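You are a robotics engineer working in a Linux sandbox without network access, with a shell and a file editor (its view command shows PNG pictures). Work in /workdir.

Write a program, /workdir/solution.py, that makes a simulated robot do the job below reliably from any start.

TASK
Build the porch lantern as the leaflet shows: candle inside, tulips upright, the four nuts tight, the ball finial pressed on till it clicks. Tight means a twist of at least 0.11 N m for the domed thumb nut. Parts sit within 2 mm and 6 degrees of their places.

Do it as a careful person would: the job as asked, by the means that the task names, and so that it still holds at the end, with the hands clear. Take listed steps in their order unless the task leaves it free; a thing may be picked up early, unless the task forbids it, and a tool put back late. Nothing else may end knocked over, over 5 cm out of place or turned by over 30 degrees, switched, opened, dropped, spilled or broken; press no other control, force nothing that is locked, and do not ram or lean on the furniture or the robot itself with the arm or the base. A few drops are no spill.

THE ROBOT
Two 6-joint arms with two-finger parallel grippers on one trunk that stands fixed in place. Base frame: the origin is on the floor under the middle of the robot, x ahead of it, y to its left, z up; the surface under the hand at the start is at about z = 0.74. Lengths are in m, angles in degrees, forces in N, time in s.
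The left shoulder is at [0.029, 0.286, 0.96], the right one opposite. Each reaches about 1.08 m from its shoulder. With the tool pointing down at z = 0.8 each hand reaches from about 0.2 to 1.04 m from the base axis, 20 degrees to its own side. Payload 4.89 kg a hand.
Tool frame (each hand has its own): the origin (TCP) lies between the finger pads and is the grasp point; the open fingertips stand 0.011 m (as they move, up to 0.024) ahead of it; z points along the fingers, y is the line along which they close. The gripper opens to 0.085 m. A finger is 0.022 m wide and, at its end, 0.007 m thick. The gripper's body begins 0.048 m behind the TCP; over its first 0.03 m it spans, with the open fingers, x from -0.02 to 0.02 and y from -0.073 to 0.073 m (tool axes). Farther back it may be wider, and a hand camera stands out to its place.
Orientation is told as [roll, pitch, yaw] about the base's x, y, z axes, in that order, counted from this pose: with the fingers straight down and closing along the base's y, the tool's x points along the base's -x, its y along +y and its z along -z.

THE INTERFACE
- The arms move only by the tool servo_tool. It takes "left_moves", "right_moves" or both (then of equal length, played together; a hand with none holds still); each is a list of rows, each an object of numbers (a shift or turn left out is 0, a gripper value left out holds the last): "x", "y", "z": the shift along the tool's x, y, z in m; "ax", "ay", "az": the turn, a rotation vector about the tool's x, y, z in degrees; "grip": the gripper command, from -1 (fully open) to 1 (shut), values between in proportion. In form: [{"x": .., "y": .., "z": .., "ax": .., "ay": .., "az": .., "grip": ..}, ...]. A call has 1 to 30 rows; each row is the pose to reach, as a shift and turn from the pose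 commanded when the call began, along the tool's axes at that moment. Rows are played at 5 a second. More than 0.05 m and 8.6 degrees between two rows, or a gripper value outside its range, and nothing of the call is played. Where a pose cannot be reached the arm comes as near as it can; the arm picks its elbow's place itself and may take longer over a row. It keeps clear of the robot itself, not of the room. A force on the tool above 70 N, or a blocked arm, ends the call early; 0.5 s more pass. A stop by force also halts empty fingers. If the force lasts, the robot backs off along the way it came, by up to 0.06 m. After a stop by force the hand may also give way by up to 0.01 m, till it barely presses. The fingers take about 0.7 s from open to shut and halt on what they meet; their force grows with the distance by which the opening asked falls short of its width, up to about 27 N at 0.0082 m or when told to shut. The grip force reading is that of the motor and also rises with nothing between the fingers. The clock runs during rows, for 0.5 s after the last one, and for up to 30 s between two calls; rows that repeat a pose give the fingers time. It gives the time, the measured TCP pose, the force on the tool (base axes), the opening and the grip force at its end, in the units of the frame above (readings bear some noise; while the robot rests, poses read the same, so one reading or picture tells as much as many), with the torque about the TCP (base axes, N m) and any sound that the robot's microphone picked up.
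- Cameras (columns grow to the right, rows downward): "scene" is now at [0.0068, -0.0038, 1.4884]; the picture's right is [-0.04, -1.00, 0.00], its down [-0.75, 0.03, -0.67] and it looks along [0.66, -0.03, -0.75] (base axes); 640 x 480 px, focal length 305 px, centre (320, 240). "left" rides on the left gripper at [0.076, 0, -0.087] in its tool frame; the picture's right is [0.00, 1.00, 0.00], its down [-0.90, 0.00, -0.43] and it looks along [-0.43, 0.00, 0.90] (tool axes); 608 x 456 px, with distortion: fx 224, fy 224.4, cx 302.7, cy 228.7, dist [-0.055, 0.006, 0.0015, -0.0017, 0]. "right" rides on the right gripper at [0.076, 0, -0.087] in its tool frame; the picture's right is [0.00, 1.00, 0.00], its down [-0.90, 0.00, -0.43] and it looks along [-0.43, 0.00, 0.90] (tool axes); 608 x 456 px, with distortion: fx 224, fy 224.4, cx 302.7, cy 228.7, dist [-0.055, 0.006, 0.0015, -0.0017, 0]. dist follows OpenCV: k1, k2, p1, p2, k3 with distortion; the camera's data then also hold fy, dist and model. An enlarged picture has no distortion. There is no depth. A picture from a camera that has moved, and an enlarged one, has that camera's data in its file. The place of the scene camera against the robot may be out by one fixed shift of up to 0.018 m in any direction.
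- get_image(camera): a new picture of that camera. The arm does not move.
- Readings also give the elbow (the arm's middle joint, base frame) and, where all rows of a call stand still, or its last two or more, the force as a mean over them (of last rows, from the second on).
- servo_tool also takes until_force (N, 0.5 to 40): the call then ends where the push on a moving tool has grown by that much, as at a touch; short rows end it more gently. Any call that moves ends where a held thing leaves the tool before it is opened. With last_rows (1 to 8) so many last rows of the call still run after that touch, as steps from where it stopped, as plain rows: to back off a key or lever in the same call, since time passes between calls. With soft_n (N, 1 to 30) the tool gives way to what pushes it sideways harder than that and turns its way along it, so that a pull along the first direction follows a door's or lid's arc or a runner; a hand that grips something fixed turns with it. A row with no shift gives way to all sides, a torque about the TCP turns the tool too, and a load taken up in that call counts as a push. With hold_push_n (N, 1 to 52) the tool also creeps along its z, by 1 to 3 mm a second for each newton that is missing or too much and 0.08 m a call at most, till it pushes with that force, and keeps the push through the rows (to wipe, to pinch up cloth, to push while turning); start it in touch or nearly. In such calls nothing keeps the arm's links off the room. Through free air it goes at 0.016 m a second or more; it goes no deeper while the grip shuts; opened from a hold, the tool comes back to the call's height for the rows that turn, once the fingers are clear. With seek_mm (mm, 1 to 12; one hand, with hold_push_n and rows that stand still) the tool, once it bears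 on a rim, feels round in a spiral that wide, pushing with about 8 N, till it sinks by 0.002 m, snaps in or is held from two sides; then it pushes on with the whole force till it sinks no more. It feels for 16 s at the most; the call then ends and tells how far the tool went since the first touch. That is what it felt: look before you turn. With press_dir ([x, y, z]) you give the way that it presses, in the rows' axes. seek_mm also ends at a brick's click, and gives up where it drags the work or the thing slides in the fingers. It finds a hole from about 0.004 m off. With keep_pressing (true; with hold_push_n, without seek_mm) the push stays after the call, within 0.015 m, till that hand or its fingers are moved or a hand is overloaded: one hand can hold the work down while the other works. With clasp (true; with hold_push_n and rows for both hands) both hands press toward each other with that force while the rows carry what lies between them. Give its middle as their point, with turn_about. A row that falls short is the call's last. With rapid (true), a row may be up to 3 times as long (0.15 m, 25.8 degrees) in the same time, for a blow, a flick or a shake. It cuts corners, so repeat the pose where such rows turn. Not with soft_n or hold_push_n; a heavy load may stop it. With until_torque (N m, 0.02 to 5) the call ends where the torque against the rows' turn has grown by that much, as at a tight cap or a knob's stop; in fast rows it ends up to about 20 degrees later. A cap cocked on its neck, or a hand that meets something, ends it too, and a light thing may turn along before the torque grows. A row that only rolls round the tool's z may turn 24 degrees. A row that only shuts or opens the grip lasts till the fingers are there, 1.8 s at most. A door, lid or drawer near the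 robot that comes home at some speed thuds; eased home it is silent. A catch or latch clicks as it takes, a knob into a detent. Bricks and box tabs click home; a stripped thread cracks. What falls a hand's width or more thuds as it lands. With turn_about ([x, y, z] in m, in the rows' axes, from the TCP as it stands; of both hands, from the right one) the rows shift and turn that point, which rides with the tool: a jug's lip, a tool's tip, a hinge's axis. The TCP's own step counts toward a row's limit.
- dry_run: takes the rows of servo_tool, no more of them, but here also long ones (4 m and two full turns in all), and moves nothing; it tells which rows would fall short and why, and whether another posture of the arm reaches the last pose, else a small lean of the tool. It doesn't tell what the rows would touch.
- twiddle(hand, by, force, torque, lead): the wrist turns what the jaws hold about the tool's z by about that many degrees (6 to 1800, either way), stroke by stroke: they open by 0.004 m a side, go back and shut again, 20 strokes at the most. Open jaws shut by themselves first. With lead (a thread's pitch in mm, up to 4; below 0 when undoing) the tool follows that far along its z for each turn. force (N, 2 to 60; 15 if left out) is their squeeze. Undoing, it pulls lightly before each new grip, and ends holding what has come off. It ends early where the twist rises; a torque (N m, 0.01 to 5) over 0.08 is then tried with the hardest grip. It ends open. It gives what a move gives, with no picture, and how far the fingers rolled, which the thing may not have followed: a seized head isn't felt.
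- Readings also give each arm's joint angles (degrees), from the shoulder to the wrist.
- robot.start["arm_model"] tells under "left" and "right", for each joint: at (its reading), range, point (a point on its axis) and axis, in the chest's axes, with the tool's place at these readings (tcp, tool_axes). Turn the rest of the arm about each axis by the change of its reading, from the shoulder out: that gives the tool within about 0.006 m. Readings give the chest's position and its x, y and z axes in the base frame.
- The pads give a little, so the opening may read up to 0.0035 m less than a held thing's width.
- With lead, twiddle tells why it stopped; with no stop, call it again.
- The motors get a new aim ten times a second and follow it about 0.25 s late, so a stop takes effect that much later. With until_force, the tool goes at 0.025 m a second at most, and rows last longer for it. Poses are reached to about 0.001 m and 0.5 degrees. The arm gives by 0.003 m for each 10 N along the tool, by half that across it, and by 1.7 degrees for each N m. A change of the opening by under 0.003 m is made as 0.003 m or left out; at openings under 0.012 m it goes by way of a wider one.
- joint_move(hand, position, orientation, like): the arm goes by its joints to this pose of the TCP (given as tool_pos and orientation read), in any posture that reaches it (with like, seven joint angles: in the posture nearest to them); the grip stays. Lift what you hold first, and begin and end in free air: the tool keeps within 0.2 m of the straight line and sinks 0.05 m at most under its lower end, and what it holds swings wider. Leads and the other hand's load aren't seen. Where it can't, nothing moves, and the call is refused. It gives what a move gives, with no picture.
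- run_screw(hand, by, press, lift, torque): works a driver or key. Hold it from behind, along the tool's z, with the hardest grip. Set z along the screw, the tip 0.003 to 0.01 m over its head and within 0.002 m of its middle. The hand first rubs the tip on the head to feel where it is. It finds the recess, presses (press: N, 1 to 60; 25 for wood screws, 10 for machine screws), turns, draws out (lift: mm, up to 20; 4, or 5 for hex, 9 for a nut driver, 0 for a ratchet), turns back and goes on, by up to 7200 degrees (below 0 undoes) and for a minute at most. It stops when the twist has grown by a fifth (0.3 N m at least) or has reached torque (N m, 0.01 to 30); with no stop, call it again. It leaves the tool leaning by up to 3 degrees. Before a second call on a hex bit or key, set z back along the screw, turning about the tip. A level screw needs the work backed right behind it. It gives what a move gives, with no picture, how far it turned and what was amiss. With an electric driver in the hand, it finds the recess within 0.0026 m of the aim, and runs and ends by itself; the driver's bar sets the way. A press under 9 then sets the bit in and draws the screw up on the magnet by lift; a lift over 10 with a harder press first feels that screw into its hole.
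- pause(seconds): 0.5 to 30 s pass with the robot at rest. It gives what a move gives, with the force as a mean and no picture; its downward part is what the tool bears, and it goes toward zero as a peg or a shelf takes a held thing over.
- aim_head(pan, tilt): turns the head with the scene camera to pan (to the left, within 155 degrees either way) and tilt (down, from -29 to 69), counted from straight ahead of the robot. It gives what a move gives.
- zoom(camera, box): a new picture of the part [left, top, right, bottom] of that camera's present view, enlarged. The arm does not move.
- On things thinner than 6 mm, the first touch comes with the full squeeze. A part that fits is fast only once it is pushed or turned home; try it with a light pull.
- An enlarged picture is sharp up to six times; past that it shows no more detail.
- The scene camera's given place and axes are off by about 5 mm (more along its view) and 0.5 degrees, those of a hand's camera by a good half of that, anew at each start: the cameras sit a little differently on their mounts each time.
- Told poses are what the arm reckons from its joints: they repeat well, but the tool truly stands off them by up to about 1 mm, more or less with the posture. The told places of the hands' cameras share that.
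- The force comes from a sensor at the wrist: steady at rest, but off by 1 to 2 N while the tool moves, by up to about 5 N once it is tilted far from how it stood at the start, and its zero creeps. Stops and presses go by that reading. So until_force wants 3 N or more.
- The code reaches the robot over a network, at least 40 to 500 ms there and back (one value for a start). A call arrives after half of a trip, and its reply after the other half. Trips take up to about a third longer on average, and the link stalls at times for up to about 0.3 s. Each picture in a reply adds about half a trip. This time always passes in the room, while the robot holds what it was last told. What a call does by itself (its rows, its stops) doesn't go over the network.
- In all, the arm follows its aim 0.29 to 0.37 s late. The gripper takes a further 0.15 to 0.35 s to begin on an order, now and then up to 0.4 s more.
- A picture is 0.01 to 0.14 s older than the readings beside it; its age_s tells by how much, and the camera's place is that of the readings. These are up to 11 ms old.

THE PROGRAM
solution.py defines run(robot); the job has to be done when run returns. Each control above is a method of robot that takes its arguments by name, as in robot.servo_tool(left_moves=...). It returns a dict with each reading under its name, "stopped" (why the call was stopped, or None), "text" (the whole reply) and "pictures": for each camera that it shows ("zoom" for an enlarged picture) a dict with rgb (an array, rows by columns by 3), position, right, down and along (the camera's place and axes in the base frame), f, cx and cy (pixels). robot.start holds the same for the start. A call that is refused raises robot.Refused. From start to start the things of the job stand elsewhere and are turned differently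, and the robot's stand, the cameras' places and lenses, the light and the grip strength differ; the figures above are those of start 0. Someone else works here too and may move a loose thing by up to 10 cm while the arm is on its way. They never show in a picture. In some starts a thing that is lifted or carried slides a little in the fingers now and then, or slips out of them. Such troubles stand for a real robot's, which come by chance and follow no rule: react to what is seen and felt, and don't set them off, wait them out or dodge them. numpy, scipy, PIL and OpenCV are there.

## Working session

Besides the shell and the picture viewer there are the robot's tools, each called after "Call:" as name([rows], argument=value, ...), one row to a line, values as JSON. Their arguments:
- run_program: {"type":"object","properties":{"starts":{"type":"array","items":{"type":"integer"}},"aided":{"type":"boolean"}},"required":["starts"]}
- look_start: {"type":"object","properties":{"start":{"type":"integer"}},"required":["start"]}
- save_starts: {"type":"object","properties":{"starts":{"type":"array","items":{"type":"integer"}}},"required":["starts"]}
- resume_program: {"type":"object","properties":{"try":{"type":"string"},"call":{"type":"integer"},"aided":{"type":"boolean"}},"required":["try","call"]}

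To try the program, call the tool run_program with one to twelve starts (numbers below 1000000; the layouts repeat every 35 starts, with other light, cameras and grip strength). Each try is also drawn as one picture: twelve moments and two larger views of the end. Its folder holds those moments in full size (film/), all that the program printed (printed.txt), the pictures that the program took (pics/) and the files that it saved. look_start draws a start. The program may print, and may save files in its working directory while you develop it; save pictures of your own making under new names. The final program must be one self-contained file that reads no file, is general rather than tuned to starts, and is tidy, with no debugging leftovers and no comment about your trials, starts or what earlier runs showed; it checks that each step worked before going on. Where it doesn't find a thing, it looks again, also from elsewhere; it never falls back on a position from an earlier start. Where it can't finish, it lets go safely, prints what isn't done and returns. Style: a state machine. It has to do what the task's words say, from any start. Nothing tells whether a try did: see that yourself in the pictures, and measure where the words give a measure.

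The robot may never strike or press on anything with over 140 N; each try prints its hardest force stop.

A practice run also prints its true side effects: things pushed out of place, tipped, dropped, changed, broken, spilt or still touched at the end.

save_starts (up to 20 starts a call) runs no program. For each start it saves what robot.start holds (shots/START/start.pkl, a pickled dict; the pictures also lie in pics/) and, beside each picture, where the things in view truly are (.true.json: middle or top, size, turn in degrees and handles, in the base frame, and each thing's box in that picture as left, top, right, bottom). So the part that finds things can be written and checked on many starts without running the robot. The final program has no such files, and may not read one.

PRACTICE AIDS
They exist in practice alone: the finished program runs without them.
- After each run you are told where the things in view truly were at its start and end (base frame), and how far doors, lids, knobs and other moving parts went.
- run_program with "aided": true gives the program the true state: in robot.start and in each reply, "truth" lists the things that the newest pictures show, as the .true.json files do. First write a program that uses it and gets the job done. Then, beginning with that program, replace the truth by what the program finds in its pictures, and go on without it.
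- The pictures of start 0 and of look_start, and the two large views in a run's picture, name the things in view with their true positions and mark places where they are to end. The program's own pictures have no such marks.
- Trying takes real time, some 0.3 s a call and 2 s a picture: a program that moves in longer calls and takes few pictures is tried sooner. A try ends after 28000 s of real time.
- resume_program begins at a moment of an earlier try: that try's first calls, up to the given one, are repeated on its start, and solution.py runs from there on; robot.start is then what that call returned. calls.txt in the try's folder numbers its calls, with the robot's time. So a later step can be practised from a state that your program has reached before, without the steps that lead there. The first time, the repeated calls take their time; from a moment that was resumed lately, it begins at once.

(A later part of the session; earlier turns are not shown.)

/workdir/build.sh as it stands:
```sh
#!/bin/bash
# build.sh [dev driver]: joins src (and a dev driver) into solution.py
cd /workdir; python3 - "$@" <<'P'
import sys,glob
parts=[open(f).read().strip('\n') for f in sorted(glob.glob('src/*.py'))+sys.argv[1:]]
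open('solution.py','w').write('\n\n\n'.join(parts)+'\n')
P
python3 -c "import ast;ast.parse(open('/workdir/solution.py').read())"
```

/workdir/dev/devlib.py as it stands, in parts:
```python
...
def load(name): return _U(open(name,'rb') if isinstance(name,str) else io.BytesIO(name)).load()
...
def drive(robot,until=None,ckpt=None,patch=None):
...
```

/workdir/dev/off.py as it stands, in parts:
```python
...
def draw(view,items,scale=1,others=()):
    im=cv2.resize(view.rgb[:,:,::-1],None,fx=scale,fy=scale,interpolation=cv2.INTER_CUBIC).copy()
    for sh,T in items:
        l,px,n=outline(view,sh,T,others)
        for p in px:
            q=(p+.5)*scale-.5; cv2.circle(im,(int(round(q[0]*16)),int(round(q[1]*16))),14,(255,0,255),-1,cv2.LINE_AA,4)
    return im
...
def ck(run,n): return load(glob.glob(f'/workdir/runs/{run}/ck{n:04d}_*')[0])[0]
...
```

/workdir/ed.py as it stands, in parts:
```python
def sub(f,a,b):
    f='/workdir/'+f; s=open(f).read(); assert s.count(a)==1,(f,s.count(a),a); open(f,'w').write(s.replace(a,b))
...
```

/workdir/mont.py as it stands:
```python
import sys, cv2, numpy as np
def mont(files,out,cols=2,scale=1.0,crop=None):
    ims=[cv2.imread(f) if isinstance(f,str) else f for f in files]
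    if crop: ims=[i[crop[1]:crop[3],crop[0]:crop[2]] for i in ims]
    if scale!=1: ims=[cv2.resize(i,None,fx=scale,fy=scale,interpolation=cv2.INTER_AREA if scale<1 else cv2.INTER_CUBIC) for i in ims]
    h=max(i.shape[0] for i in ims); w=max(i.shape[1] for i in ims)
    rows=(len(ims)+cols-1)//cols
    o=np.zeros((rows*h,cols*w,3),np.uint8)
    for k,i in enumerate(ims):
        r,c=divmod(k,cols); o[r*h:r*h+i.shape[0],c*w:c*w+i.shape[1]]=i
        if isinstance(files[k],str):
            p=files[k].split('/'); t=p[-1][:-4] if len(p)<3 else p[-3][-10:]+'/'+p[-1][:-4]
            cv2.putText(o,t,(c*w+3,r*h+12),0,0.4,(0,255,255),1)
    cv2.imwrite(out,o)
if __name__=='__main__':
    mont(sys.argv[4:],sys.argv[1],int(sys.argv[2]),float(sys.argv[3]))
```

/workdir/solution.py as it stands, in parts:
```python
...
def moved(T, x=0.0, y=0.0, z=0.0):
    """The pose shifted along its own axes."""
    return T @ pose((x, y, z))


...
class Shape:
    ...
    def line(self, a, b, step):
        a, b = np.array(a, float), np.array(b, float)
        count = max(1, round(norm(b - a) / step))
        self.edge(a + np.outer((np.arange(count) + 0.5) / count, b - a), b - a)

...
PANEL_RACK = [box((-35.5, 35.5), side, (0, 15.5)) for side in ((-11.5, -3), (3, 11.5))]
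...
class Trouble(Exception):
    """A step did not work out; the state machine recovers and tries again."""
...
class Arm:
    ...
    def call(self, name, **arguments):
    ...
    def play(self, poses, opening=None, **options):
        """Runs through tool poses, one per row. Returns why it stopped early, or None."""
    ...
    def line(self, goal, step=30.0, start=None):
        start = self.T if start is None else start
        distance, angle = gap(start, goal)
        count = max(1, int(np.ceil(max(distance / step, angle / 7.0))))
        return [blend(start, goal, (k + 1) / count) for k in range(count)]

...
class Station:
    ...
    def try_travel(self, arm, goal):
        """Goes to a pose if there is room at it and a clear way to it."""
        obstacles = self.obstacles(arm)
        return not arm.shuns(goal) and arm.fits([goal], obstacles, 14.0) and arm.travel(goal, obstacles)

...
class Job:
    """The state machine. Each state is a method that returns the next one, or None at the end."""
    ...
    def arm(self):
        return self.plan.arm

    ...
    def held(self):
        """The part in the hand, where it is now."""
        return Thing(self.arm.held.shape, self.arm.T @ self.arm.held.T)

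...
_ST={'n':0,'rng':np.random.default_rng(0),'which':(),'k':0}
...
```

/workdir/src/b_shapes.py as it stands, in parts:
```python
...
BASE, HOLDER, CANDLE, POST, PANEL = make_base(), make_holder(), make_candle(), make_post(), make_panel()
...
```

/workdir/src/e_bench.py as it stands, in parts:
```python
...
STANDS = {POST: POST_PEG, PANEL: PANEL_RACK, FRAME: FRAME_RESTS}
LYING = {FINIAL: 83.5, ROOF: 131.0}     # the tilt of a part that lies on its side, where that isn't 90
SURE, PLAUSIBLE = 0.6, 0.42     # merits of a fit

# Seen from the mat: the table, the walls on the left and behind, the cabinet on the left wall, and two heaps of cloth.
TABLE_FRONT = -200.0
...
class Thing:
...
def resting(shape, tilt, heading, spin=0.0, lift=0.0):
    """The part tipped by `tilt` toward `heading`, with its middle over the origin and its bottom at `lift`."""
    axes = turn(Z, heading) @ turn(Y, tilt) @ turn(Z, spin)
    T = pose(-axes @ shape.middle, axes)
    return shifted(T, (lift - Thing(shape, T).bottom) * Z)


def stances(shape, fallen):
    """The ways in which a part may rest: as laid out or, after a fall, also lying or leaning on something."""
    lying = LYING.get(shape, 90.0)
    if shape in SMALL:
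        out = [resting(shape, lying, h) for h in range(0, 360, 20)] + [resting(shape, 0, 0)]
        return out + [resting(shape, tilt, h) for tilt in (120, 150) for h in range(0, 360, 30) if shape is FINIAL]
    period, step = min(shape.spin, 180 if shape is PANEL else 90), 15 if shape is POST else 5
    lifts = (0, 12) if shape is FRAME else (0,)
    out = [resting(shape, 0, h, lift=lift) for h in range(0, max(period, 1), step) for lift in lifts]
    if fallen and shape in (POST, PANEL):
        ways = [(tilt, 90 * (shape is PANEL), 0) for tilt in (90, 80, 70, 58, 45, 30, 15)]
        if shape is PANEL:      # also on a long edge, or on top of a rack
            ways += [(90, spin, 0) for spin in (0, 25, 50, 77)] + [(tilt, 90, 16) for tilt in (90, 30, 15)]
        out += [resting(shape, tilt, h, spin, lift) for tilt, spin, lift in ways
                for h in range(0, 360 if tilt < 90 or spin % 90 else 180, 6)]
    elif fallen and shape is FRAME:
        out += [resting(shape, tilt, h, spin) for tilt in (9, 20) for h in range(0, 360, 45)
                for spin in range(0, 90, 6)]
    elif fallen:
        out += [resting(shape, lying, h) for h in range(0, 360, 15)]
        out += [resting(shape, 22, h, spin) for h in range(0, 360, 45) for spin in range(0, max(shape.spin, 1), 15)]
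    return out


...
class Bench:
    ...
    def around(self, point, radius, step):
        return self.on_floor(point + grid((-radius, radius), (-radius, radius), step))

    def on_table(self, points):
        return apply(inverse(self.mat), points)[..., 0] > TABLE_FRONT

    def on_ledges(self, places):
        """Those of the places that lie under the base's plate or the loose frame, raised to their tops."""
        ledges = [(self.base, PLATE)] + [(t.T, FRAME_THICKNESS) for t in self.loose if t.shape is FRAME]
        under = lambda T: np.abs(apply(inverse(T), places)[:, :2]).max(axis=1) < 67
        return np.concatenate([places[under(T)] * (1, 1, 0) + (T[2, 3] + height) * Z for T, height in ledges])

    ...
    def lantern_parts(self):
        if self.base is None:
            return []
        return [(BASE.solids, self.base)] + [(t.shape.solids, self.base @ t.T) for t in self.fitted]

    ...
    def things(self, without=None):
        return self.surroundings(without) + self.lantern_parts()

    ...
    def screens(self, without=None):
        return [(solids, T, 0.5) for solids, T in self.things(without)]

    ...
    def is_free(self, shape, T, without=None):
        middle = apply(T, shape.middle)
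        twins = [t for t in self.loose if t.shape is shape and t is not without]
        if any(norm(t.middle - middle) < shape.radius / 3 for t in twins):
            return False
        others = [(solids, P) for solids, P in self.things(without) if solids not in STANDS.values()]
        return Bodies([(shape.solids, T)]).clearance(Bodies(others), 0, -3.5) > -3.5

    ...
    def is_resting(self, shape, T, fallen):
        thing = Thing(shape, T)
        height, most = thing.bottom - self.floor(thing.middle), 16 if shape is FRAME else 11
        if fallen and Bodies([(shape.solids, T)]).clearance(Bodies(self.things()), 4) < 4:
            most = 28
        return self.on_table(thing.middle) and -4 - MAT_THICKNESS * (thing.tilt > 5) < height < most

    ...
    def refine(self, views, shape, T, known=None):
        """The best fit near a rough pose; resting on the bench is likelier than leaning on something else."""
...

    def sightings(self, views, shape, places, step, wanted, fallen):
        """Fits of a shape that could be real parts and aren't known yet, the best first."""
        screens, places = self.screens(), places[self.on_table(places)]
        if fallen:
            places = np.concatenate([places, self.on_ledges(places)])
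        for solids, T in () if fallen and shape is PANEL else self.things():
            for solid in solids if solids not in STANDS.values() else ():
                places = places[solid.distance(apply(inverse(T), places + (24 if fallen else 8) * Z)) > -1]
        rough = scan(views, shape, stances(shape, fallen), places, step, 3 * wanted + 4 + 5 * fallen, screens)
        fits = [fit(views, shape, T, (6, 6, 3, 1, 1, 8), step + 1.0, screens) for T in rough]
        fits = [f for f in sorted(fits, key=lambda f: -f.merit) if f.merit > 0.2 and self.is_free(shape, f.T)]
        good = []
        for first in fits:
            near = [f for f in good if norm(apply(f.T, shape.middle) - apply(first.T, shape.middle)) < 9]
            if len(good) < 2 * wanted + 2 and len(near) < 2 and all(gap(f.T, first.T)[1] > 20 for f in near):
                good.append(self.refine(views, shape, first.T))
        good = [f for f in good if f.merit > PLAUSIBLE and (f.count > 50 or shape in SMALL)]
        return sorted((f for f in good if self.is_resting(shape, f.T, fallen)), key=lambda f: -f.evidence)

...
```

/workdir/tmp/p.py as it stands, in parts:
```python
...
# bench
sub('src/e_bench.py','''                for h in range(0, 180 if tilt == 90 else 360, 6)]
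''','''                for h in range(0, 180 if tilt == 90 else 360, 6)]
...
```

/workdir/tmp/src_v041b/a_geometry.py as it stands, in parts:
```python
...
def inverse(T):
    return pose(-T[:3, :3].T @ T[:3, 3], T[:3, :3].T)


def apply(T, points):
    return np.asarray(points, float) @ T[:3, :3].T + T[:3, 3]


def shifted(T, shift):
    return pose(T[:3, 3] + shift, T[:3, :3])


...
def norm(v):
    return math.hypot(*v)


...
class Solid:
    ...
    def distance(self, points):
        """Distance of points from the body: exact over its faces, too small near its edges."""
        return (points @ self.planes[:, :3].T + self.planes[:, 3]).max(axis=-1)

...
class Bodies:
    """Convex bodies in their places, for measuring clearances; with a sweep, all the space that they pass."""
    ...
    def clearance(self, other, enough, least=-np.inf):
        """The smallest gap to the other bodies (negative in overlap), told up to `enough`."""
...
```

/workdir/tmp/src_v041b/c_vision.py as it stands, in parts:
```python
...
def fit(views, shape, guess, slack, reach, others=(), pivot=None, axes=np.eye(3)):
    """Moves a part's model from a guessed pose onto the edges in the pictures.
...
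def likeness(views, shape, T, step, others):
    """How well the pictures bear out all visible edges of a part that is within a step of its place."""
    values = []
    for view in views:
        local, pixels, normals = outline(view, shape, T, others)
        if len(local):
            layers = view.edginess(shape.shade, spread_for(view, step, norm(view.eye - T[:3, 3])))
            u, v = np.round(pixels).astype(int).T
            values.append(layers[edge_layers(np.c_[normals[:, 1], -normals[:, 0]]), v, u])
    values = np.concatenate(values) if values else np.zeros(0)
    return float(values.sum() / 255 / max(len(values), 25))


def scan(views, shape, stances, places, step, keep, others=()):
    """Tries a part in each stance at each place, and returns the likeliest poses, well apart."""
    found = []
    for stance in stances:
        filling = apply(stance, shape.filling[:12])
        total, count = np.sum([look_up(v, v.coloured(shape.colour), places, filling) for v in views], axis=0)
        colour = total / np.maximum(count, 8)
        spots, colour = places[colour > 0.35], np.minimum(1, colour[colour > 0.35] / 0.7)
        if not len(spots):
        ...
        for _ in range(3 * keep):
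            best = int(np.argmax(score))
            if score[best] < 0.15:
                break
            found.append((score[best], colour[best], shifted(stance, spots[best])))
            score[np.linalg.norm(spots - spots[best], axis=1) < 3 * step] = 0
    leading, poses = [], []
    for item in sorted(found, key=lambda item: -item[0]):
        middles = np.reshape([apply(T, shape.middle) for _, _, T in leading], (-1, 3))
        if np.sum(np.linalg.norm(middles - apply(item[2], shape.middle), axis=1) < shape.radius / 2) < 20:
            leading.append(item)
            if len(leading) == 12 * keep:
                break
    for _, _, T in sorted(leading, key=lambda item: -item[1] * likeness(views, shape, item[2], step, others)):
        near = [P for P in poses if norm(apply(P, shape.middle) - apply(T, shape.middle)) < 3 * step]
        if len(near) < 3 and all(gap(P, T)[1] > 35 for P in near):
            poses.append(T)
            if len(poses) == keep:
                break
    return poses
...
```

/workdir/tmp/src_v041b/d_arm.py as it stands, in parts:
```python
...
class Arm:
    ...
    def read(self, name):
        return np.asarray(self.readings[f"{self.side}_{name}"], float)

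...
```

```bash
cd /workdir/dev; cat > p5.py <<'P'
exec(open("/workdir/dev/off.py").read())
note=lambda *a,**k:None
f,c,tilt=sys.argv[1],np.array(eval(sys.argv[2]),float),float(sys.argv[3])
views,b,spot,truth=load(f'/workdir/runs/{f}.pkl'); sc=b.screens()
rough=[]
for h in range(0,360,6):
    P=resting(PANEL,tilt,h,90); P=shifted(P,c-Thing(PANEL,P).middle); rough.append((likeness(views,PANEL,P,3,sc),h,P))
rough.sort(key=lambda r:-r[0]); ims=[]
for l,h,P in rough[:2]:
    f0=fit(views,PANEL,P,(6,6,3,1,1,8),4,sc); f=b.refine(views,PANEL,P); t=Thing(PANEL,f.T)
    print(round(l,2),h,round(f0.merit,2),'|',round(f.score,2),round(f.colour,2),f.count,t.middle,t.tilt,t.bottom,b.is_free(PANEL,f.T),b.is_resting(PANEL,f.T,True))
    ims+=[draw(v,[(PANEL,f.T)],1,sc) for v in views]
places=b.around(c,30,3); places=np.concatenate([places,b.on_ledges(places)])
for T in scan(views,PANEL,stances(PANEL,True),places,3,12,sc):
    t=Thing(PANEL,T); f0=fit(views,PANEL,T,(6,6,3,1,1,8),4,sc); print(t.middle,round(t.tilt),round(t.heading),round(likeness(views,PANEL,T,3,sc),2),round(f0.merit,2),b.is_free(PANEL,f0.T))
cv2.imwrite('/workdir/tmp/m%s.png'%sys.argv[4],np.hstack(ims[:2]))
P
(OMP_NUM_THREADS=1 timeout 200 python3 -u p5.py 042_start3/h00 463,89,817 38 2 > ../tmp/a0.txt 2>&1 &) ; OMP_NUM_THREADS=1 timeout 200 python3 -u p5.py 042_start9/h00 474,123,817 37 1; sleep 2; cat ../tmp/a0.txt
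```

```text
0.66 300 0.85 | 0.76 0.83 218 [474.48 123.23 817.13] 36.72714549529608 769.0219604831029 True True
0.52 294 0.86 | 0.76 0.83 218 [474.48 123.23 817.13] 36.72782184771082 769.0181420587813 True True
[495.   120.   761.16] 90 90 0.92 0.0 False
[504.   120.   761.16] 90 90 0.92 0.0 False
[498.   135.   761.47] 80 0 0.92 0.0 False
[474.   135.   761.16] 90 180 0.92 0.94 False
[459.   120.   761.47] 80 90 0.87 0.0 False
[504.   123.   751.44] 90 90 0.86 0.0 False
[498.   102.   771.12] 70 -90 0.82 0.78 False
[456.   123.   751.44] 90 90 0.8 0.0 False
[495.   120.   771.12] 70 90 0.79 0.79 False
[504.   120.   771.12] 70 90 0.79 0.74 False
[459.    99.   761.47] 80 -90 0.76 0.0 False
[504.    99.   761.47] 80 -90 0.76 0.9 False
0.69 324 0.86 | 0.76 0.93 218 [463.4   89.07 817.12] 141.8352833308648 769.9037467652256 True True
0.48 330 0.86 | 0.76 0.93 218 [463.4   89.07 817.12] 141.8337213984302 769.9033034549857 True True
[445.    77.   750.88] 90 90 0.96 0.0 False
[448.   77.  760.6] 90 -90 0.94 0.0 False
[448.   62.  760.6] 90 -90 0.94 0.96 False
[463.    65.   760.91] 80 180 0.88 0.94 False
[466.    65.   770.56] 70 180 0.84 0.85 False
[487.    86.   750.88] 90 78 0.82 0.87 False
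[445.    59.   750.88] 90 90 0.81 0.0 False
[493.    83.   760.91] 80 84 0.72 0.71 False
[493.    68.   806.28] 0 0 0.72 0.73 False
[457.    59.   750.88] 90 174 0.71 0.0 False
[466.    65.   781.22] 58 180 0.71 0.59 False
[448.    80.   778.23] 90 -90 0.69 0.49 False
```

```bash
cd /workdir; python3 - <<'P'
from ed import sub,cut
sub('src/c_vision.py','max(len(values), 25))','max(len(values), 90 if shape is PANEL else 25))')
P
cd dev; (OMP_NUM_THREADS=1 timeout 200 python3 -u p2.py start9/h00 start11/h01 start13/h00 > ../tmp/a0.txt 2>&1 &) ; OMP_NUM_THREADS=1 timeout 200 python3 -u p2.py start3/h00 start19/h00 start7/h01; sleep 5; cat ../tmp/a0.txt
```

```text
042_start19/h00.pkl missing 0 32s
     [405. -70. 806.] 12 -90.0 -> 19.1 16.3 90 NEW
     [ 418. -100.  807.] 4 -90.0 -> 6.1 0.7 90 
     [ 460. -100.  807.] 0 -90.0 -> 0.4 0.0 90 
     [ 505. -100.  807.] 0 -90.0 -> 0.6 0.1 90 
042_start3/h00.pkl missing 1 42s
     [463.  89. 817.] 142 -125.0 -> 194.3 0.0 91 
     [546. -86. 807.] 0 -89.0 -> 0.7 0.0 91 
042_start7/h01.pkl missing 0 24s
     [ 662. -239.  792.] 90 177.0 -> 0.5 90.0 -175 NEW
     [ 709. -140.  807.] 0 -91.0 -> 0.3 0.0 89 
     [ 754. -141.  807.] 0 -91.0 -> 0.4 0.0 89 
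042_start11/h01.pkl missing 0 50s
     [718. -78. 805.] 17 -140.0 -> 0.3 17.2 40 NEW
     [ 751. -121.  807.] 0 -91.0 -> 0.4 1.2 89 
     [ 796. -121.  807.] 0 -91.0 -> 0.8 0.0 89 
042_start13/h00.pkl missing 0 28s
     [ 332. -177.  763.] 98 -125.0 -> 1.1 97.4 -125 NEW
     [ 412. -210.  807.] 0 -91.0 -> 0.5 0.0 90 
     [ 457. -211.  807.] 0 -91.0 -> 0.7 0.0 89 
     [ 502. -211.  807.] 0 -91.0 -> 0.6 0.0 89 
```

```bash
cd /workdir/dev; cat ../tmp/a0.txt | tail -n 4; (OMP_NUM_THREADS=1 timeout 200 python3 -u p5.py 042_start3/h00 463,89,817 38 2 > ../tmp/a1.txt 2>&1 &) ; OMP_NUM_THREADS=1 timeout 200 python3 -u p5.py 042_start9/h00 474,123,817 37 1; sleep 2; cat ../tmp/a1.txt; sed -n 260,295p ../runs/042_start7/log.txt | cut -c1-170
```

```text
     [ 332. -177.  763.] 98 -125.0 -> 1.1 97.4 -125 NEW
     [ 412. -210.  807.] 0 -91.0 -> 0.5 0.0 90 
     [ 457. -211.  807.] 0 -91.0 -> 0.7 0.0 89 
     [ 502. -211.  807.] 0 -91.0 -> 0.6 0.0 89 
0.66 300 0.85 | 0.76 0.83 218 [474.48 123.23 817.13] 36.72714549529608 769.0219604831029 True True
0.52 294 0.86 | 0.76 0.83 218 [474.48 123.23 817.13] 36.72782184771082 769.0181420587813 True True
[495.   120.   761.47] 80 90 0.89 0.94 False
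[504.   120.   761.47] 80 90 0.88 0.94 False
[459.   120.   761.47] 80 90 0.87 0.0 False
[474.   135.   761.47] 80 180 0.84 0.91 False
[498.   102.   771.12] 70 -90 0.82 0.78 False
[495.   120.   771.12] 70 90 0.79 0.79 False
[504.   120.   771.12] 70 90 0.79 0.74 False
[477.   132.   782.36] 90 180 0.71 0.71 False
[477.   102.   789.36] 90 24 0.69 0.82 False
[498.   102.   781.78] 58 -90 0.68 0.55 False
[498.   129.   791.69] 45 90 0.66 0.39 False
[498.   108.   792.32] 70 -90 0.64 0.58 False
0.69 324 0.86 | 0.76 0.93 218 [463.4   89.07 817.12] 141.8352833308648 769.9037467652256 True True
0.48 330 0.86 | 0.76 0.93 218 [463.4   89.07 817.12] 141.8337213984302 769.9033034549857 True True
[448.   62.  760.6] 90 -90 0.87 0.96 False
[466.    65.   770.56] 70 180 0.84 0.85 False
[493.    68.   806.28] 0 0 0.72 0.73 False
[466.    65.   781.22] 58 180 0.71 0.59 False
[472.    65.   791.76] 70 180 0.69 0.65 False
[454.   65.  781.8] 90 -90 0.67 0.66 False
[493.    65.   827.48] 0 0 0.65 0.64 False
[472.    65.   802.42] 58 180 0.59 0.41 False
[451.  116.  788.8] 90 -30 0.61 0.46 False
[481.    77.   804.97] 15 -36 0.58 0.72 False
[463.    65.   760.91] 80 180 0.56 0.94 False
[454.   80.  781.8] 90 -90 0.55 0.52 False
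 [234 t=538 k75] choose panel 
 [234 t=538 k75] locate panel right
  . tulip 0.34 0.43
  . measure panel [ 663.2  -181.2   792.28  -81.28  -89.95  170.11] 0.92 0.94 97
 [236 t=574 k76] approach panel right
  . plan stage [ 46.63   0.   119.13 180.    45.     0.  ] [ 660.73 -300.29  838.93  179.92  -44.99   88.89] -86.24
  . tulip 0.23 0.23
  . tulip 0.33 0.27
  . measure panel [ 663.07 -181.03  792.43  -16.07  -89.99  104.85] 0.91 0.96 179
 [239 t=582 k77] grasp panel right
  . free [-0.12 -0.65 -0.    0.08  0.21 -0.08]
  . grasp 18.8 4.9 5.2 [ 2.4  1.1 -0.2] [-0.19 -0.65 -0.07  0.08  0.31 -0.08]
 [243 t=591 k77] lift panel right
  . held  [ 0.07 -0.64  0.04  0.07  0.15  0.13] 0.96 0.95 56 0.96 0.96
 [245 t=592 k78] set_down panel right
  . held  [ 0.04 -0.63  0.09  0.02  0.08  0.01] 0.93 0.89 56 0.93 0.95
  . down 0.29 [1.  1.8 1.5]
 [250 t=606 k79] leave panel right
 [250 t=606 k79] regrip panel right
  . measure panel [ 613.84 -292.19  748.8    -0.      0.    179.74] 0.94 0.92 49
 [255 t=613 k80] lift panel right
  . held  [-0.02 -0.03  0.07  0.04 -0.14  0.01] 0.91 0.89 45 0.91 0.95
 [257 t=615 k81] carry panel right
 [258 t=620 k81] align panel right
  . held  [ 0.02  0.03  0.03  0.03 -0.1  -0.05] 0.8 0.99 46 0.8 0.81
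  . lantern [ 0.35 -0.03 -0.11 -0.01  0.02 -0.01] 0.7 0.78 1095
  . align 0.91 0.22 46.97
 [261 t=623 k84] insert panel right
  . lower False 104.67 [ 0.5 -0.6 -0.1] [0.1  0.07 0.  ]
  . lower False 0.17 [-1.9 -0.5  7.8] [-0.1   0.08  0.01]
 [263 t=632 k84] release panel right
 [265 t=636 k84] check panel right
  . lantern [ 0.16 -0.02 -0.19 -0.    0.01  0.01] 0.67 0.72 597
  . fitted panel [-0.06 -0.5   0.26 -0.    0.06 -0.35] 0.86 1.0 58 0.86 0.88
# fitted a panel
 [266 t=636 k86] choose panel right
```

```bash
cd /workdir; python3 - <<'P'
from ed import sub,cut
sub('src/c_vision.py','max(len(values), 90 if shape is PANEL else 25))','max(len(values), 25))')
sub('src/c_vision.py','def scan(views, shape, stances, places, step, keep, others=()):','def scan(views, shape, stances, places, step, keep, others=(), has_room=lambda T: True):')
sub('src/c_vision.py','''        middles = np.reshape([apply(T, shape.middle) for _, _, T in leading], (-1, 3))
        if np.sum(np.linalg.norm(middles - apply(item[2], shape.middle), axis=1) < shape.radius / 2) < 20:
''','''        middles = np.reshape([apply(T, shape.middle) for _, _, T in leading], (-1, 3))
        rivals = np.sum(np.linalg.norm(middles - apply(item[2], shape.middle), axis=1) < shape.radius / 2)
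        if rivals < 20 and has_room(item[2]):
''')
sub('src/e_bench.py','''        rough = scan(views, shape, stances(shape, fallen), places, step, 3 * wanted + 4 + 5 * fallen, screens)
''','''        lantern = Bodies(self.lantern_parts())
        has_room = lambda T: Bodies([(shape.solids, T)]).clearance(lantern, 0, -8) > -8
        rough = scan(views, shape, stances(shape, fallen), places, step, 3 * wanted + 4 + 5 * fallen, screens, has_room)
''')
P
cd dev; (OMP_NUM_THREADS=1 timeout 250 python3 -u p2.py start9/h00 start11/h01 start5/h00 > ../tmp/a0.txt 2>&1 &) ; OMP_NUM_THREADS=1 timeout 250 python3 -u p2.py start3/h00 start19/h00 start7/h01 start13/h00; sleep 10; cat ../tmp/a0.txt
```

```text
042_start13/h00.pkl missing 0 39s
     [ 332. -177.  763.] 98 -125.0 -> 1.1 97.4 -125 NEW
     [ 412. -210.  807.] 0 -91.0 -> 0.5 0.0 90 
     [ 457. -211.  807.] 0 -91.0 -> 0.7 0.0 89 
     [ 502. -211.  807.] 0 -91.0 -> 0.6 0.0 89 
042_start19/h00.pkl missing 0 37s
     [405. -70. 806.] 12 -90.0 -> 19.1 16.3 90 NEW
     [ 418. -100.  807.] 4 -90.0 -> 6.1 0.7 90 
     [ 460. -100.  807.] 0 -90.0 -> 0.4 0.0 90 
     [ 505. -100.  807.] 0 -90.0 -> 0.6 0.1 90 
042_start3/h00.pkl missing 1 35s
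     [463.  89. 817.] 142 -125.0 -> 194.3 0.0 91 
     [546. -86. 807.] 0 -89.0 -> 0.7 0.0 91 
042_start7/h01.pkl missing 0 28s
     [ 662. -239.  792.] 90 177.0 -> 0.5 90.0 -175 NEW
     [ 709. -140.  807.] 0 -91.0 -> 0.3 0.0 89 
     [ 754. -141.  807.] 0 -91.0 -> 0.4 0.0 89 
042_start11/h01.pkl missing 0 47s
     [718. -78. 805.] 17 -140.0 -> 16.6 0.0 40 NEW
     [ 751. -121.  807.] 0 -91.0 -> 0.4 1.2 89 
     [ 796. -121.  807.] 0 -91.0 -> 0.8 0.0 89 
042_start5/h00.pkl missing 1 44s
     [ 715. -111.  807.] 0 -91.0 -> 1.2 0.2 89 
     [789. -92. 819.] 22 -91.0 -> 26.5 0.2 89 
     [ 808. -112.  807.] 4 -91.0 -> 3.7 0.2 89 
042_start9/h00.pkl missing 1 29s
     [474. 123. 817.] 37 -152.0 -> 177.5 0.0 90 
     [510. -50. 807.] 0 -90.0 -> 0.6 0.0 90 
     [555. -50. 807.] 0 -90.0 -> 0.4 0.0 90 
```

```bash
cd /workdir/dev; python3 - <<'P'
s=open('p5.py').read()
s=s.replace("for T in scan(views,PANEL,stances(PANEL,True),places,3,12,sc):","L=Bodies(b.lantern_parts()); hr=lambda T: Bodies([(PANEL.solids, T)]).clearance(L, 0, -8) > -8\nfor T in scan(views,PANEL,stances(PANEL,True),places,3,12,sc,hr):")
s=s.replace("places=b.around(c,30,3)","places=b.around(c,int(sys.argv[5]),3)")
open('p5.py','w').write(s)
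P
(OMP_NUM_THREADS=1 timeout 200 python3 -u p5.py 042_start3/h00 463,89,817 38 2 60 > ../tmp/a1.txt 2>&1 &) ; OMP_NUM_THREADS=1 timeout 200 python3 -u p5.py 042_start9/h00 474,123,817 37 1 60; sleep 4; cat ../tmp/a1.txt
```

```text
0.66 300 0.85 | 0.76 0.83 218 [474.48 123.23 817.13] 36.72714549529608 769.0219604831029 True True
0.52 294 0.86 | 0.76 0.83 218 [474.48 123.23 817.13] 36.72782184771082 769.0181420587813 True True
[483.   120.   767.44] 90 90 0.92 0.0 False
[534.   111.   828.04] 0 0 0.92 0.0 False
[495.   120.   767.44] 90 90 0.91 0.0 False
[504.   120.   767.44] 90 90 0.91 0.0 False
[513.   120.   767.44] 90 90 0.9 0.0 False
[462.   120.   767.44] 90 90 0.9 0.0 False
[498.   135.   767.44] 90 0 0.89 0.0 False
[507.   123.   751.44] 90 90 0.86 0.0 False
[516.   123.   751.44] 90 90 0.85 0.0 False
[456.   123.   751.44] 90 90 0.8 0.0 False
[477.   135.   767.44] 90 174 0.72 0.0 False
[456.    96.   751.44] 90 90 0.71 0.0 False
0.69 324 0.86 | 0.76 0.93 218 [463.4   89.07 817.12] 141.8352833308648 769.9037467652256 True True
0.48 330 0.86 | 0.76 0.93 218 [463.4   89.07 817.12] 141.8337213984302 769.9033034549857 True True
[445.    77.   750.88] 90 90 0.96 0.0 False
[484.    65.   766.88] 90 0 0.94 0.0 False
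[472.    47.   750.88] 90 0 0.94 0.0 False
[523.    74.   827.48] 0 0 0.93 0.7 False
[460.    62.   750.88] 90 0 0.91 0.0 False
[460.    68.   750.88] 90 174 0.83 0.0 False
[487.    86.   750.88] 90 78 0.82 0.87 False
[463.    56.   766.88] 90 174 0.82 0.0 False
[484.    98.   766.88] 90 0 0.79 0.0 False
[460.    53.   750.88] 90 0 0.77 0.0 False
[463.    65.   766.88] 90 174 0.75 0.0 False
[457.    50.   750.88] 90 174 0.75 0.0 False
```

```bash
cd /workdir; sed -i 's/clearance(lantern, 0, -8) > -8/clearance(lantern, 0, -3.5) > -3.5/' src/e_bench.py; cd dev; sed -i 's/L, 0, -8) > -8/L, 0, -3.5) > -3.5/' p5.py
(OMP_NUM_THREADS=1 timeout 200 python3 -u p5.py 042_start3/h00 463,89,817 38 2 60 > ../tmp/a1.txt 2>&1 &) ; OMP_NUM_THREADS=1 timeout 200 python3 -u p5.py 042_start9/h00 474,123,817 37 1 60; sleep 6; cat ../tmp/a1.txt
```

```text
0.66 300 0.85 | 0.76 0.83 218 [474.48 123.23 817.13] 36.72714549529608 769.0219604831029 True True
0.52 294 0.86 | 0.76 0.83 218 [474.48 123.23 817.13] 36.72782184771082 769.0181420587813 True True
[477.   120.   821.57] 30 -60 0.59 0.7 False
[474.   120.   837.57] 30 -60 0.55 0.6 True
[468.   114.   821.57] 30 -60 0.53 0.64 False
[522.   111.   828.04] 0 0 0.49 0.49 False
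[444.   102.   828.04] 0 0 0.49 0.43 True
[522.   120.   828.04] 0 0 0.46 0.4 True
[525.   135.   828.04] 0 0 0.42 0.41 False
[468.    69.   828.04] 0 0 0.42 0.41 True
[486.    78.   842.74] 15 114 0.4 0.34 False
[522.   102.   828.04] 0 0 0.39 0.48 True
[525.    90.   828.04] 0 0 0.38 0.63 False
[516.   129.   828.04] 0 0 0.38 0.36 True
0.69 324 0.86 | 0.76 0.93 218 [463.4   89.07 817.12] 141.8352833308648 769.9037467652256 True True
0.48 330 0.86 | 0.76 0.93 218 [463.4   89.07 817.12] 141.8337213984302 769.9033034549857 True True
[514.    89.   827.48] 0 0 0.57 0.46 False
[514.    77.   827.48] 0 0 0.5 0.45 False
[472.    83.   837.01] 30 -30 0.5 0.46 True
[490.    59.   827.48] 0 0 0.49 0.4 False
[514.    98.   827.48] 0 0 0.49 0.4 False
[499.    74.   827.48] 0 0 0.47 0.64 False
[514.    68.   827.48] 0 0 0.46 0.4 False
[472.   107.   827.48] 0 0 0.46 0.4 True
[514.   107.   827.48] 0 0 0.4 0.35 False
[442.    68.   826.17] 15 48 0.38 0.36 False
[460.  86. 810.] 90 42 0.37 0.57 False
[445.    71.   842.17] 15 54 0.36 0.42 True
```

```bash
cd /workdir; python3 - <<'P'
from ed import sub,cut
s=open('src/e_bench.py').read()
i=s.index('    def sightings('); j=s.index('        good = []\n',i)
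s=s[:i]+'''    def sightings(self, views, shape, places, step, wanted, fallen):
        """Fits of a shape that could be real parts and aren't known yet, the best first."""
        screens, places, lantern = self.screens(), places[self.on_table(places)], Bodies(self.lantern_parts())
        leaning = fallen and shape is PANEL
        if fallen:
            places = np.concatenate([places, self.on_ledges(places)])
        for solids, T in () if leaning else self.things():
            for solid in solids if solids not in STANDS.values() else ():
                places = places[solid.distance(apply(inverse(T), places + (24 if fallen else 8) * Z)) > -1]
        has_room = lambda T: not leaning or Bodies([(shape.solids, T)]).clearance(lantern, 0, -OVERLAP) > -OVERLAP
        rough = scan(views, shape, stances(shape, fallen), places, step, 3 * wanted + 4 + 5 * fallen, screens, has_room)
        slack, reach = ((6, 6, 8, 8, 8, 8), 8.0) if leaning else ((6, 6, 3, 1, 1, 8), step + 1.0)
        fits = [fit(views, shape, T, slack, reach, screens) for T in rough]
        fits = [f for f in sorted(fits, key=lambda f: -f.merit) if f.merit > 0.2 and self.is_free(shape, f.T)]
'''+s[j:]
open('src/e_bench.py','w').write(s)
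sub('src/e_bench.py','.clearance(Bodies(others), 0, -3.5) > -3.5','.clearance(Bodies(others), 0, -OVERLAP) > -OVERLAP')
sub('src/e_bench.py','''SURE, PLAUSIBLE = 0.6, 0.42     # merits of a fit
''','''SURE, PLAUSIBLE = 0.6, 0.42     # merits of a fit
OVERLAP = 3.5       # by which two things that touch may seem to reach into each other
''')
P
cd dev; (OMP_NUM_THREADS=1 timeout 250 python3 -u p2.py start9/h00 start11/h01 start5/h00 start1/h00 > ../tmp/a0.txt 2>&1 &) ; OMP_NUM_THREADS=1 timeout 250 python3 -u p2.py start3/h00 start19/h00 start7/h01 start13/h00; sleep 10; cat ../tmp/a0.txt
```

```text
042_start13/h00.pkl missing 0 31s
     [ 332. -177.  763.] 98 -125.0 -> 1.3 97.7 -125 NEW
     [ 412. -210.  807.] 0 -91.0 -> 0.5 0.0 90 
     [ 457. -211.  807.] 0 -91.0 -> 0.7 0.0 89 
     [ 502. -211.  807.] 0 -91.0 -> 0.6 0.0 89 
042_start19/h00.pkl missing 1 22s
     [405. -70. 806.] 12 -90.0 -> 26.7 0.7 90 
     [ 418. -100.  807.] 4 -90.0 -> 6.1 0.7 90 
     [ 460. -100.  807.] 0 -90.0 -> 0.4 0.0 90 
     [ 505. -100.  807.] 0 -90.0 -> 0.6 0.1 90 
042_start3/h00.pkl missing 1 26s
     [463.  89. 817.] 142 -125.0 -> 194.3 0.0 91 
     [546. -86. 807.] 0 -89.0 -> 0.7 0.0 91 
042_start7/h01.pkl missing 0 24s
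     [ 662. -239.  792.] 90 177.0 -> 0.5 90.0 -175 NEW
     [ 709. -140.  807.] 0 -91.0 -> 0.3 0.0 89 
     [ 754. -141.  807.] 0 -91.0 -> 0.4 0.0 89 
042_start1/h00.pkl missing 0 32s
     [ 602. -101.  807.] 0 -89.0 -> 1.0 0.0 91 NEW
     [ 647. -106.  807.] 0 -89.0 -> 0.7 0.1 91 
042_start11/h01.pkl missing 0 28s
     [718. -78. 805.] 17 -140.0 -> 0.3 17.2 40 NEW
     [ 751. -121.  807.] 0 -91.0 -> 0.4 1.2 89 
     [ 796. -121.  807.] 0 -91.0 -> 0.8 0.0 89 
042_start5/h00.pkl missing 1 24s
     [ 715. -111.  807.] 0 -91.0 -> 1.2 0.2 89 
     [789. -92. 819.] 22 -91.0 -> 26.5 0.2 89 
     [ 808. -112.  807.] 4 -91.0 -> 3.7 0.2 89 
```

```bash
cd /workdir/dev; tail -n 4 ../tmp/a0.txt; python3 - <<'P'
s=open('p5.py').read()
s=s.replace("f0=fit(views,PANEL,T,(6,6,3,1,1,8),4,sc); print(t.middle","f0=fit(views,PANEL,T,(6,6,8,8,8,8),8,sc); print(Thing(PANEL,f0.T).middle,round(Thing(PANEL,f0.T).tilt),'<-',t.middle")
open('p5.py','w').write(s)
P
(OMP_NUM_THREADS=1 timeout 200 python3 -u p5.py 042_start3/h00 463,89,817 38 2 150 > ../tmp/a1.txt 2>&1 &) ; OMP_NUM_THREADS=1 timeout 200 python3 -u p5.py 042_start5/h00 789,-92,819 22 1 150; sleep 6; cat ../tmp/a1.txt
```

```text
042_start9/h00.pkl missing 0 34s
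     [474. 123. 817.] 37 -152.0 -> 0.6 36.7 28 NEW
     [510. -50. 807.] 0 -90.0 -> 0.6 0.0 90 
     [555. -50. 807.] 0 -90.0 -> 0.4 0.0 90 
0.84 0 0.92 | 0.82 0.85 218 [787.64 -92.42 820.2 ] 22.75337461403845 765.6481025914053 False True
0.62 354 0.92 | 0.82 0.85 218 [787.64 -92.42 820.18] 22.756576153527263 765.6341012424527 False True
[790.35 -92.43 822.73] 19 <- [795.   -92.   822.38] 15 0 0.7 0.75 False
[789.85 -78.65 746.85] 82 <- [786.   -83.   762.31] 80 102 0.68 0.26 True
[787.63 -92.42 820.19] 23 <- [783.   -92.   817.21] 30 0 0.64 0.92 False
[787.64 -92.41 819.98] 23 <- [783.   -92.   801.21] 30 0 0.63 0.92 False
[ 816.17 -109.6   809.36] 6 <- [ 813.   -113.    807.68] 0 0 0.61 0.94 False
[ 816.17 -109.19  809.4 ] 6 <- [ 813.   -104.    807.68] 0 0 0.6 0.93 False
[821.15 -92.66 814.78] 11 <- [813.   -92.   807.68] 0 0 0.59 0.73 True
[ 711.89 -110.15  806.06] 2 <- [ 711.   -110.    807.68] 0 0 0.58 0.0 False
[ 906.69 -140.26  753.43] 100 <- [ 906. -140.  754.] 90 180 0.58 0.71 False
[793.   -80.71 785.43] 92 <- [789.   -83.   779.63] 90 90 0.57 0.51 False
[ 882.32 -104.97  785.07] 20 <- [ 873.   -104.    798.38] 15 180 0.56 0.22 False
[882.72 -95.53 784.07] 19 <- [873.   -92.   798.38] 15 180 0.55 0.22 False
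0.69 324 0.86 | 0.76 0.93 218 [463.4   89.07 817.12] 141.8352833308648 769.9037467652256 True True
0.48 330 0.86 | 0.76 0.93 218 [463.4   89.07 817.12] 141.8337213984302 769.9033034549857 True True
[614.85  28.23 814.45] 20 <- [610.    29.   812.97] 15 180 0.59 0.39 True
[616.33  37.52 810.97] 20 <- [610.    38.   812.97] 15 180 0.58 0.38 True
[616.05  14.03 810.77] 20 <- [610.    14.   812.97] 15 180 0.57 0.34 True
[615.78   3.36 811.02] 20 <- [610.     2.   812.97] 15 180 0.57 0.33 True
[519.06  67.97 826.24] 4 <- [517.    68.   827.48] 0 0 0.55 0.51 False
[616.3   43.58 811.17] 21 <- [610.    47.   812.97] 15 180 0.55 0.39 True
[541.39 -67.26 804.55] 5 <- [532.   -61.   806.28] 0 0 0.57 0.44 False
[616.87  55.27 810.33] 20 <- [610.    56.   812.97] 15 180 0.51 0.38 True
[455.69  15.47 811.18] 96 <- [451.    14.   812.98] 90 6 0.53 0.48 False
[515.89  77.86 831.55] 5 <- [514.    77.   827.48] 0 0 0.5 0.45 False
[573.63 225.29 802.94] 15 <- [577.   221.   804.97] 15 -174 0.53 0.05 True
[574.13 231.81 801.94] 15 <- [577.   230.   804.97] 15 -174 0.53 0.09 True
```

```bash
cd /workdir; python3 - <<'P'
from ed import sub,cut
sub('src/e_bench.py','''        ways = [(tilt, 90 * (shape is PANEL), 0) for tilt in (90, 80, 70, 58, 45, 30, 15)]
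        if shape is PANEL:      # also on a long edge, or on top of a rack
            ways += [(90, spin, 0) for spin in (0, 25, 50, 77)] + [(tilt, 90, 16) for tilt in (90, 30, 15)]
''','''        ways = [(tilt, 0, 0) for tilt in (90, 80, 70, 58, 45, 30, 15)]
        if shape is PANEL:      # on a short edge, on a long one, or on top of the racks
            ways = [(tilt, 90, 0) for tilt in (90, 80, 70, 60, 52, 45, 37, 30, 22, 15)]
            ways += [(90, spin, 0) for spin in (0, 25, 50, 77)] + [(tilt, 90, 16) for tilt in (90, 22)]
''')
P
cd dev; OMP_NUM_THREADS=1 timeout 250 python3 -u p2.py start3/h00; ls ../runs/042_start9/ck02* ../runs/042_start3/ck02*; grep -n "DROPPED\|] choose\|] hunt" ../runs/042_start9/log.txt | tail -n 22 | cut -c1-100
```

```text
042_start3/h00.pkl missing 0 39s
     [463.  89. 817.] 142 -125.0 -> 0.4 141.8 -125 NEW
     [546. -86. 807.] 0 -89.0 -> 0.7 0.0 91 
../runs/042_start3/ck0209_align.pkl
../runs/042_start3/ck0212_insert.pkl
../runs/042_start3/ck0217_choose.pkl
../runs/042_start3/ck0229_align.pkl
../runs/042_start3/ck0232_insert.pkl
../runs/042_start3/ck0237_choose.pkl
../runs/042_start3/ck0250_choose.pkl
../runs/042_start3/ck0250_recover.pkl
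../runs/042_start3/ck0255_choose.pkl
../runs/042_start3/ck0268_align.pkl
../runs/042_start3/ck0273_insert.pkl
../runs/042_start3/ck0278_choose.pkl
../runs/042_start3/ck0297_choose.pkl
../runs/042_start9/ck0200_align.pkl
../runs/042_start9/ck0203_insert.pkl
../runs/042_start9/ck0208_choose.pkl
../runs/042_start9/ck0219_recover.pkl
../runs/042_start9/ck0224_choose.pkl
../runs/042_start9/ck0224_recover.pkl
../runs/042_start9/ck0230_choose.pkl
../runs/042_start9/ck0243_align.pkl
../runs/042_start9/ck0246_insert.pkl
../runs/042_start9/ck0251_choose.pkl
../runs/042_start9/ck0262_align.pkl
../runs/042_start9/ck0269_insert.pkl
../runs/042_start9/ck0274_choose.pkl
../runs/042_start9/ck0293_choose.pkl
26: [46 t=110 k2] choose  
52: [69 t=186 k13] choose holder right
78: [95 t=242 k24] choose candle left
102: [120 t=295 k32] choose post left
126: [143 t=346 k40] choose post left
150: [165 t=398 k48] choose post left
174: [186 t=448 k56] choose post left
198: [208 t=502 k64] choose panel right
208:  . DROPPED [464.37 -50.35 837.74]
224:  . DROPPED [488.95 126.01 997.64]
228: [224 t=541 k67] choose panel 
229: [224 t=541 k67] hunt panel 
241: [230 t=558 k69] choose panel 
265: [251 t=641 k77] choose panel right
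289: [274 t=691 k85] choose panel right
290: [274 t=691 k85] hunt panel right
309: [293 t=735 k93] choose panel right
310: [293 t=735 k93] hunt panel right
327: [313 t=821 k101] choose panel right
```

```bash
cd /workdir; cat > dev/s4.py <<'P'
"""resumes from one of several checkpoints; may lay a panel across the racks"""
_carry=Job.carry; _ST={'flat':None}
def carry(self):
    if _ST['flat'] is not None:
        heading,shift=_ST['flat']; _ST['flat']=None; arm=self.arm; b=self.bench
        mid=np.mean([T[:3,3] for s,T in b.fixtures if s is PANEL_RACK],axis=0)+np.r_[shift,0]
        for tilt,spin in itertools.product((55,45),(90,-90)):
            goal=shifted(resting(PANEL,tilt,heading,spin,22),mid)@inverse(arm.held.T)
            if self.station.try_travel(arm,goal): break
        else: print('no lay')
        arm.play([arm.T]*3,40); arm.play(arm.line(moved(arm.T,z=-40),20)); arm.play([arm.T]*3,0)
        print('LAID'); raise Trouble('injected drop')
    return _carry(self)
Job.carry=carry
def run(robot):
    t=robot.start['time']; key=min(CKPTS,key=lambda k:abs(k-t)); ck,_ST['flat']=CKPTS[key]
    def patch(job): job.setbacks=0
    job=drive(robot,ckpt=ck,patch=patch,until=lambda job,state:job.setbacks>5 or job.hunts>0)
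    out=job.station.arms[0].call('get_image',camera='scene'); print([(t['centre'],t['tilt']) for t in out.get('truth',[]) if 'panel' in t['name']])
P
cat > multi.py <<'P'
"multi.py driver ckfile[:flat] ...: dev build that resumes from any of the checkpoints"
import sys,base64,zlib,os,subprocess
exec(open('/workdir/dev/off.py').read())
d={}
for a in sys.argv[2:]:
    f,_,flat=a.partition(':'); t=float(load(f)[0].station.readings['time'])
    d[t]=(base64.b64encode(zlib.compress(open(f,'rb').read(),9)).decode(),eval(flat) if flat else None)
open('/workdir/tmp/ck.py','w').write('CKPTS=%r\n'%d); print(list(d))
subprocess.run(['./build.sh','dev/devlib.py','tmp/ck.py',sys.argv[1]])
P
python3 multi.py dev/s4.py runs/042_start9/ck0224_choose.pkl runs/042_start3/ck0250_choose.pkl "runs/042_start7/ck0285_choose.pkl:(180,(10,0))" "runs/042_start1/ck0273_choose.pkl:(200,(20,-15))"; wc -c solution.py
```

```text
[541.2, 571.2, 677.1, 670.6]
188895 solution.py
```

Call:
resume_program(try="042_start9", call=224, aided=true)

```text
start 9: the program ran to its end; ended at 815 s after 107 calls; force stops 0; side effects: none; picture: runs/043_start9/film.png
truly, at the start (base frame, m): lantern base middle [0.485, 0.11, 0.828], turned -90.0 degrees; candle holder middle [0.452, -0.224, 0.758], turned 76.0 degrees; battery candle middle [0.333, 0.168, 0.78], turned 16.0 degrees; grooved corner post middle [0.445, 0.23, 0.809], turned -90.0 degrees; tulip panel middle [0.42, -0.05, 0.807], turned -90.0 degrees; grooved corner post middle [0.525, 0.23, 0.809], turned -90.0 degrees; tulip panel middle [0.465, -0.05, 0.807], turned -90.0 degrees; grooved corner post middle [0.445, 0.29, 0.809], turned 0.0 degrees; tulip panel middle [0.51, -0.05, 0.807], turned -90.0 degrees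; grooved corner post middle [0.525, 0.29, 0.809], turned 0.0 degrees; tulip panel middle [0.555, -0.05, 0.807], turned -90.0 degrees; lantern top frame middle [0.52, 0.405, 0.766], turned -90.0 degrees; lantern roof middle [0.567, -0.25, 0.78], turned -40.0 degrees; domed thumb nut middle [0.568, 0.227, 0.756], turned -33.0 degrees; domed thumb nut middle [0.308, 0.093, 0.756], turned -57.0 degrees; domed thumb nut middle [0.593, 0.266, 0.756], turned -13.0 degrees
truly, at the end (base frame, m): lantern base middle [0.485, 0.11, 0.828], turned -90.0 degrees; candle holder middle [0.485, 0.11, 0.776], turned 75.0 degrees; battery candle middle [0.485, 0.108, 0.801], turned 15.0 degrees; grooved corner post middle [0.535, 0.16, 0.827], turned -179.0 degrees; tulip panel middle [0.535, 0.11, 0.828], turned -90.0 degrees; grooved corner post middle [0.435, 0.06, 0.827], turned 0.0 degrees; tulip panel middle [0.485, 0.159, 0.828], turned -180.0 degrees; grooved corner post middle [0.535, 0.06, 0.827], turned 89.0 degrees; tulip panel middle [0.485, 0.06, 0.828], turned 180.0 degrees; grooved corner post middle [0.435, 0.16, 0.827], turned -91.0 degrees; tulip panel middle [0.435, 0.11, 0.828], turned -90.0 degrees; lantern top frame middle [0.52, 0.405, 0.766], turned -90.0 degrees; lantern roof middle [0.567, -0.25, 0.78], turned -40.0 degrees; domed thumb nut middle [0.568, 0.227, 0.756], turned -33.0 degrees; domed thumb nut middle [0.308, 0.093, 0.756], turned -57.0 degrees; domed thumb nut middle [0.593, 0.266, 0.756], turned -13.0 degrees
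the lantern is built
[([0.535, 0.11, 0.828], 0), ([0.485, 0.159, 0.828], 0), ([0.485, 0.06, 0.828], 0), ([0.435, 0.11, 0.828], 0)]
```

Call:
resume_program(try="042_start7", call=285, aided=true)

```text
start 7: the program ran to its end; ended at 797 s after 43 calls; force stops 0; side effects: none; picture: runs/044_start7/film.png
truly, at the start (base frame, m): lantern base middle [0.682, 0.003, 0.828], turned 19.0 degrees; candle holder middle [0.634, -0.334, 0.758], turned -59.0 degrees; battery candle middle [0.519, -0.227, 0.78], turned 94.0 degrees; grooved corner post middle [0.648, 0.141, 0.809], turned -91.0 degrees; tulip panel middle [0.619, -0.139, 0.807], turned -91.0 degrees; grooved corner post middle [0.728, 0.14, 0.809], turned -91.0 degrees; tulip panel middle [0.664, -0.139, 0.807], turned -91.0 degrees; grooved corner post middle [0.649, 0.201, 0.809], turned -1.0 degrees; tulip panel middle [0.709, -0.14, 0.807], turned -91.0 degrees; grooved corner post middle [0.729, 0.2, 0.809], turned -1.0 degrees; tulip panel middle [0.754, -0.141, 0.807], turned -91.0 degrees; lantern top frame middle [0.726, 0.315, 0.766], turned -91.0 degrees; lantern roof middle [0.814, -0.278, 0.778], turned -39.0 degrees; domed thumb nut middle [0.768, 0.126, 0.756], turned 22.0 degrees; domed thumb nut middle [0.525, 0.225, 0.756], turned 71.0 degrees; domed thumb nut middle [0.537, 0.101, 0.756], turned -120.0 degrees
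truly, at the end (base frame, m): lantern base middle [0.681, 0.004, 0.828], turned 18.0 degrees; candle holder middle [0.681, 0.004, 0.776], turned -36.0 degrees; battery candle middle [0.681, 0.004, 0.801], turned 101.0 degrees; grooved corner post middle [0.714, 0.067, 0.827], turned -162.0 degrees; tulip panel middle [0.728, 0.019, 0.828], turned -72.0 degrees; grooved corner post middle [0.618, 0.036, 0.827], turned -72.0 degrees; tulip panel middle [0.696, -0.043, 0.828], turned 17.0 degrees; grooved corner post middle [0.744, -0.029, 0.827], turned 108.0 degrees; tulip panel middle [0.667, 0.052, 0.828], turned -162.0 degrees; grooved corner post middle [0.649, -0.059, 0.827], turned 18.0 degrees; tulip panel middle [0.634, -0.011, 0.828], turned -72.0 degrees; lantern top frame middle [0.726, 0.315, 0.766], turned -91.0 degrees; lantern roof middle [0.814, -0.278, 0.778], turned -38.0 degrees; domed thumb nut middle [0.525, 0.225, 0.756], turned 71.0 degrees; domed thumb nut middle [0.537, 0.101, 0.756], turned -120.0 degrees; domed thumb nut middle [0.52, 0.282, 0.756], turned 97.0 degrees
no lay
LAID
carry: injected drop
the lantern is built
[([0.728, 0.019, 0.828], 0), ([0.696, -0.043, 0.828], 0), ([0.667, 0.052, 0.828], 0), ([0.634, -0.011, 0.828], 0)]
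```

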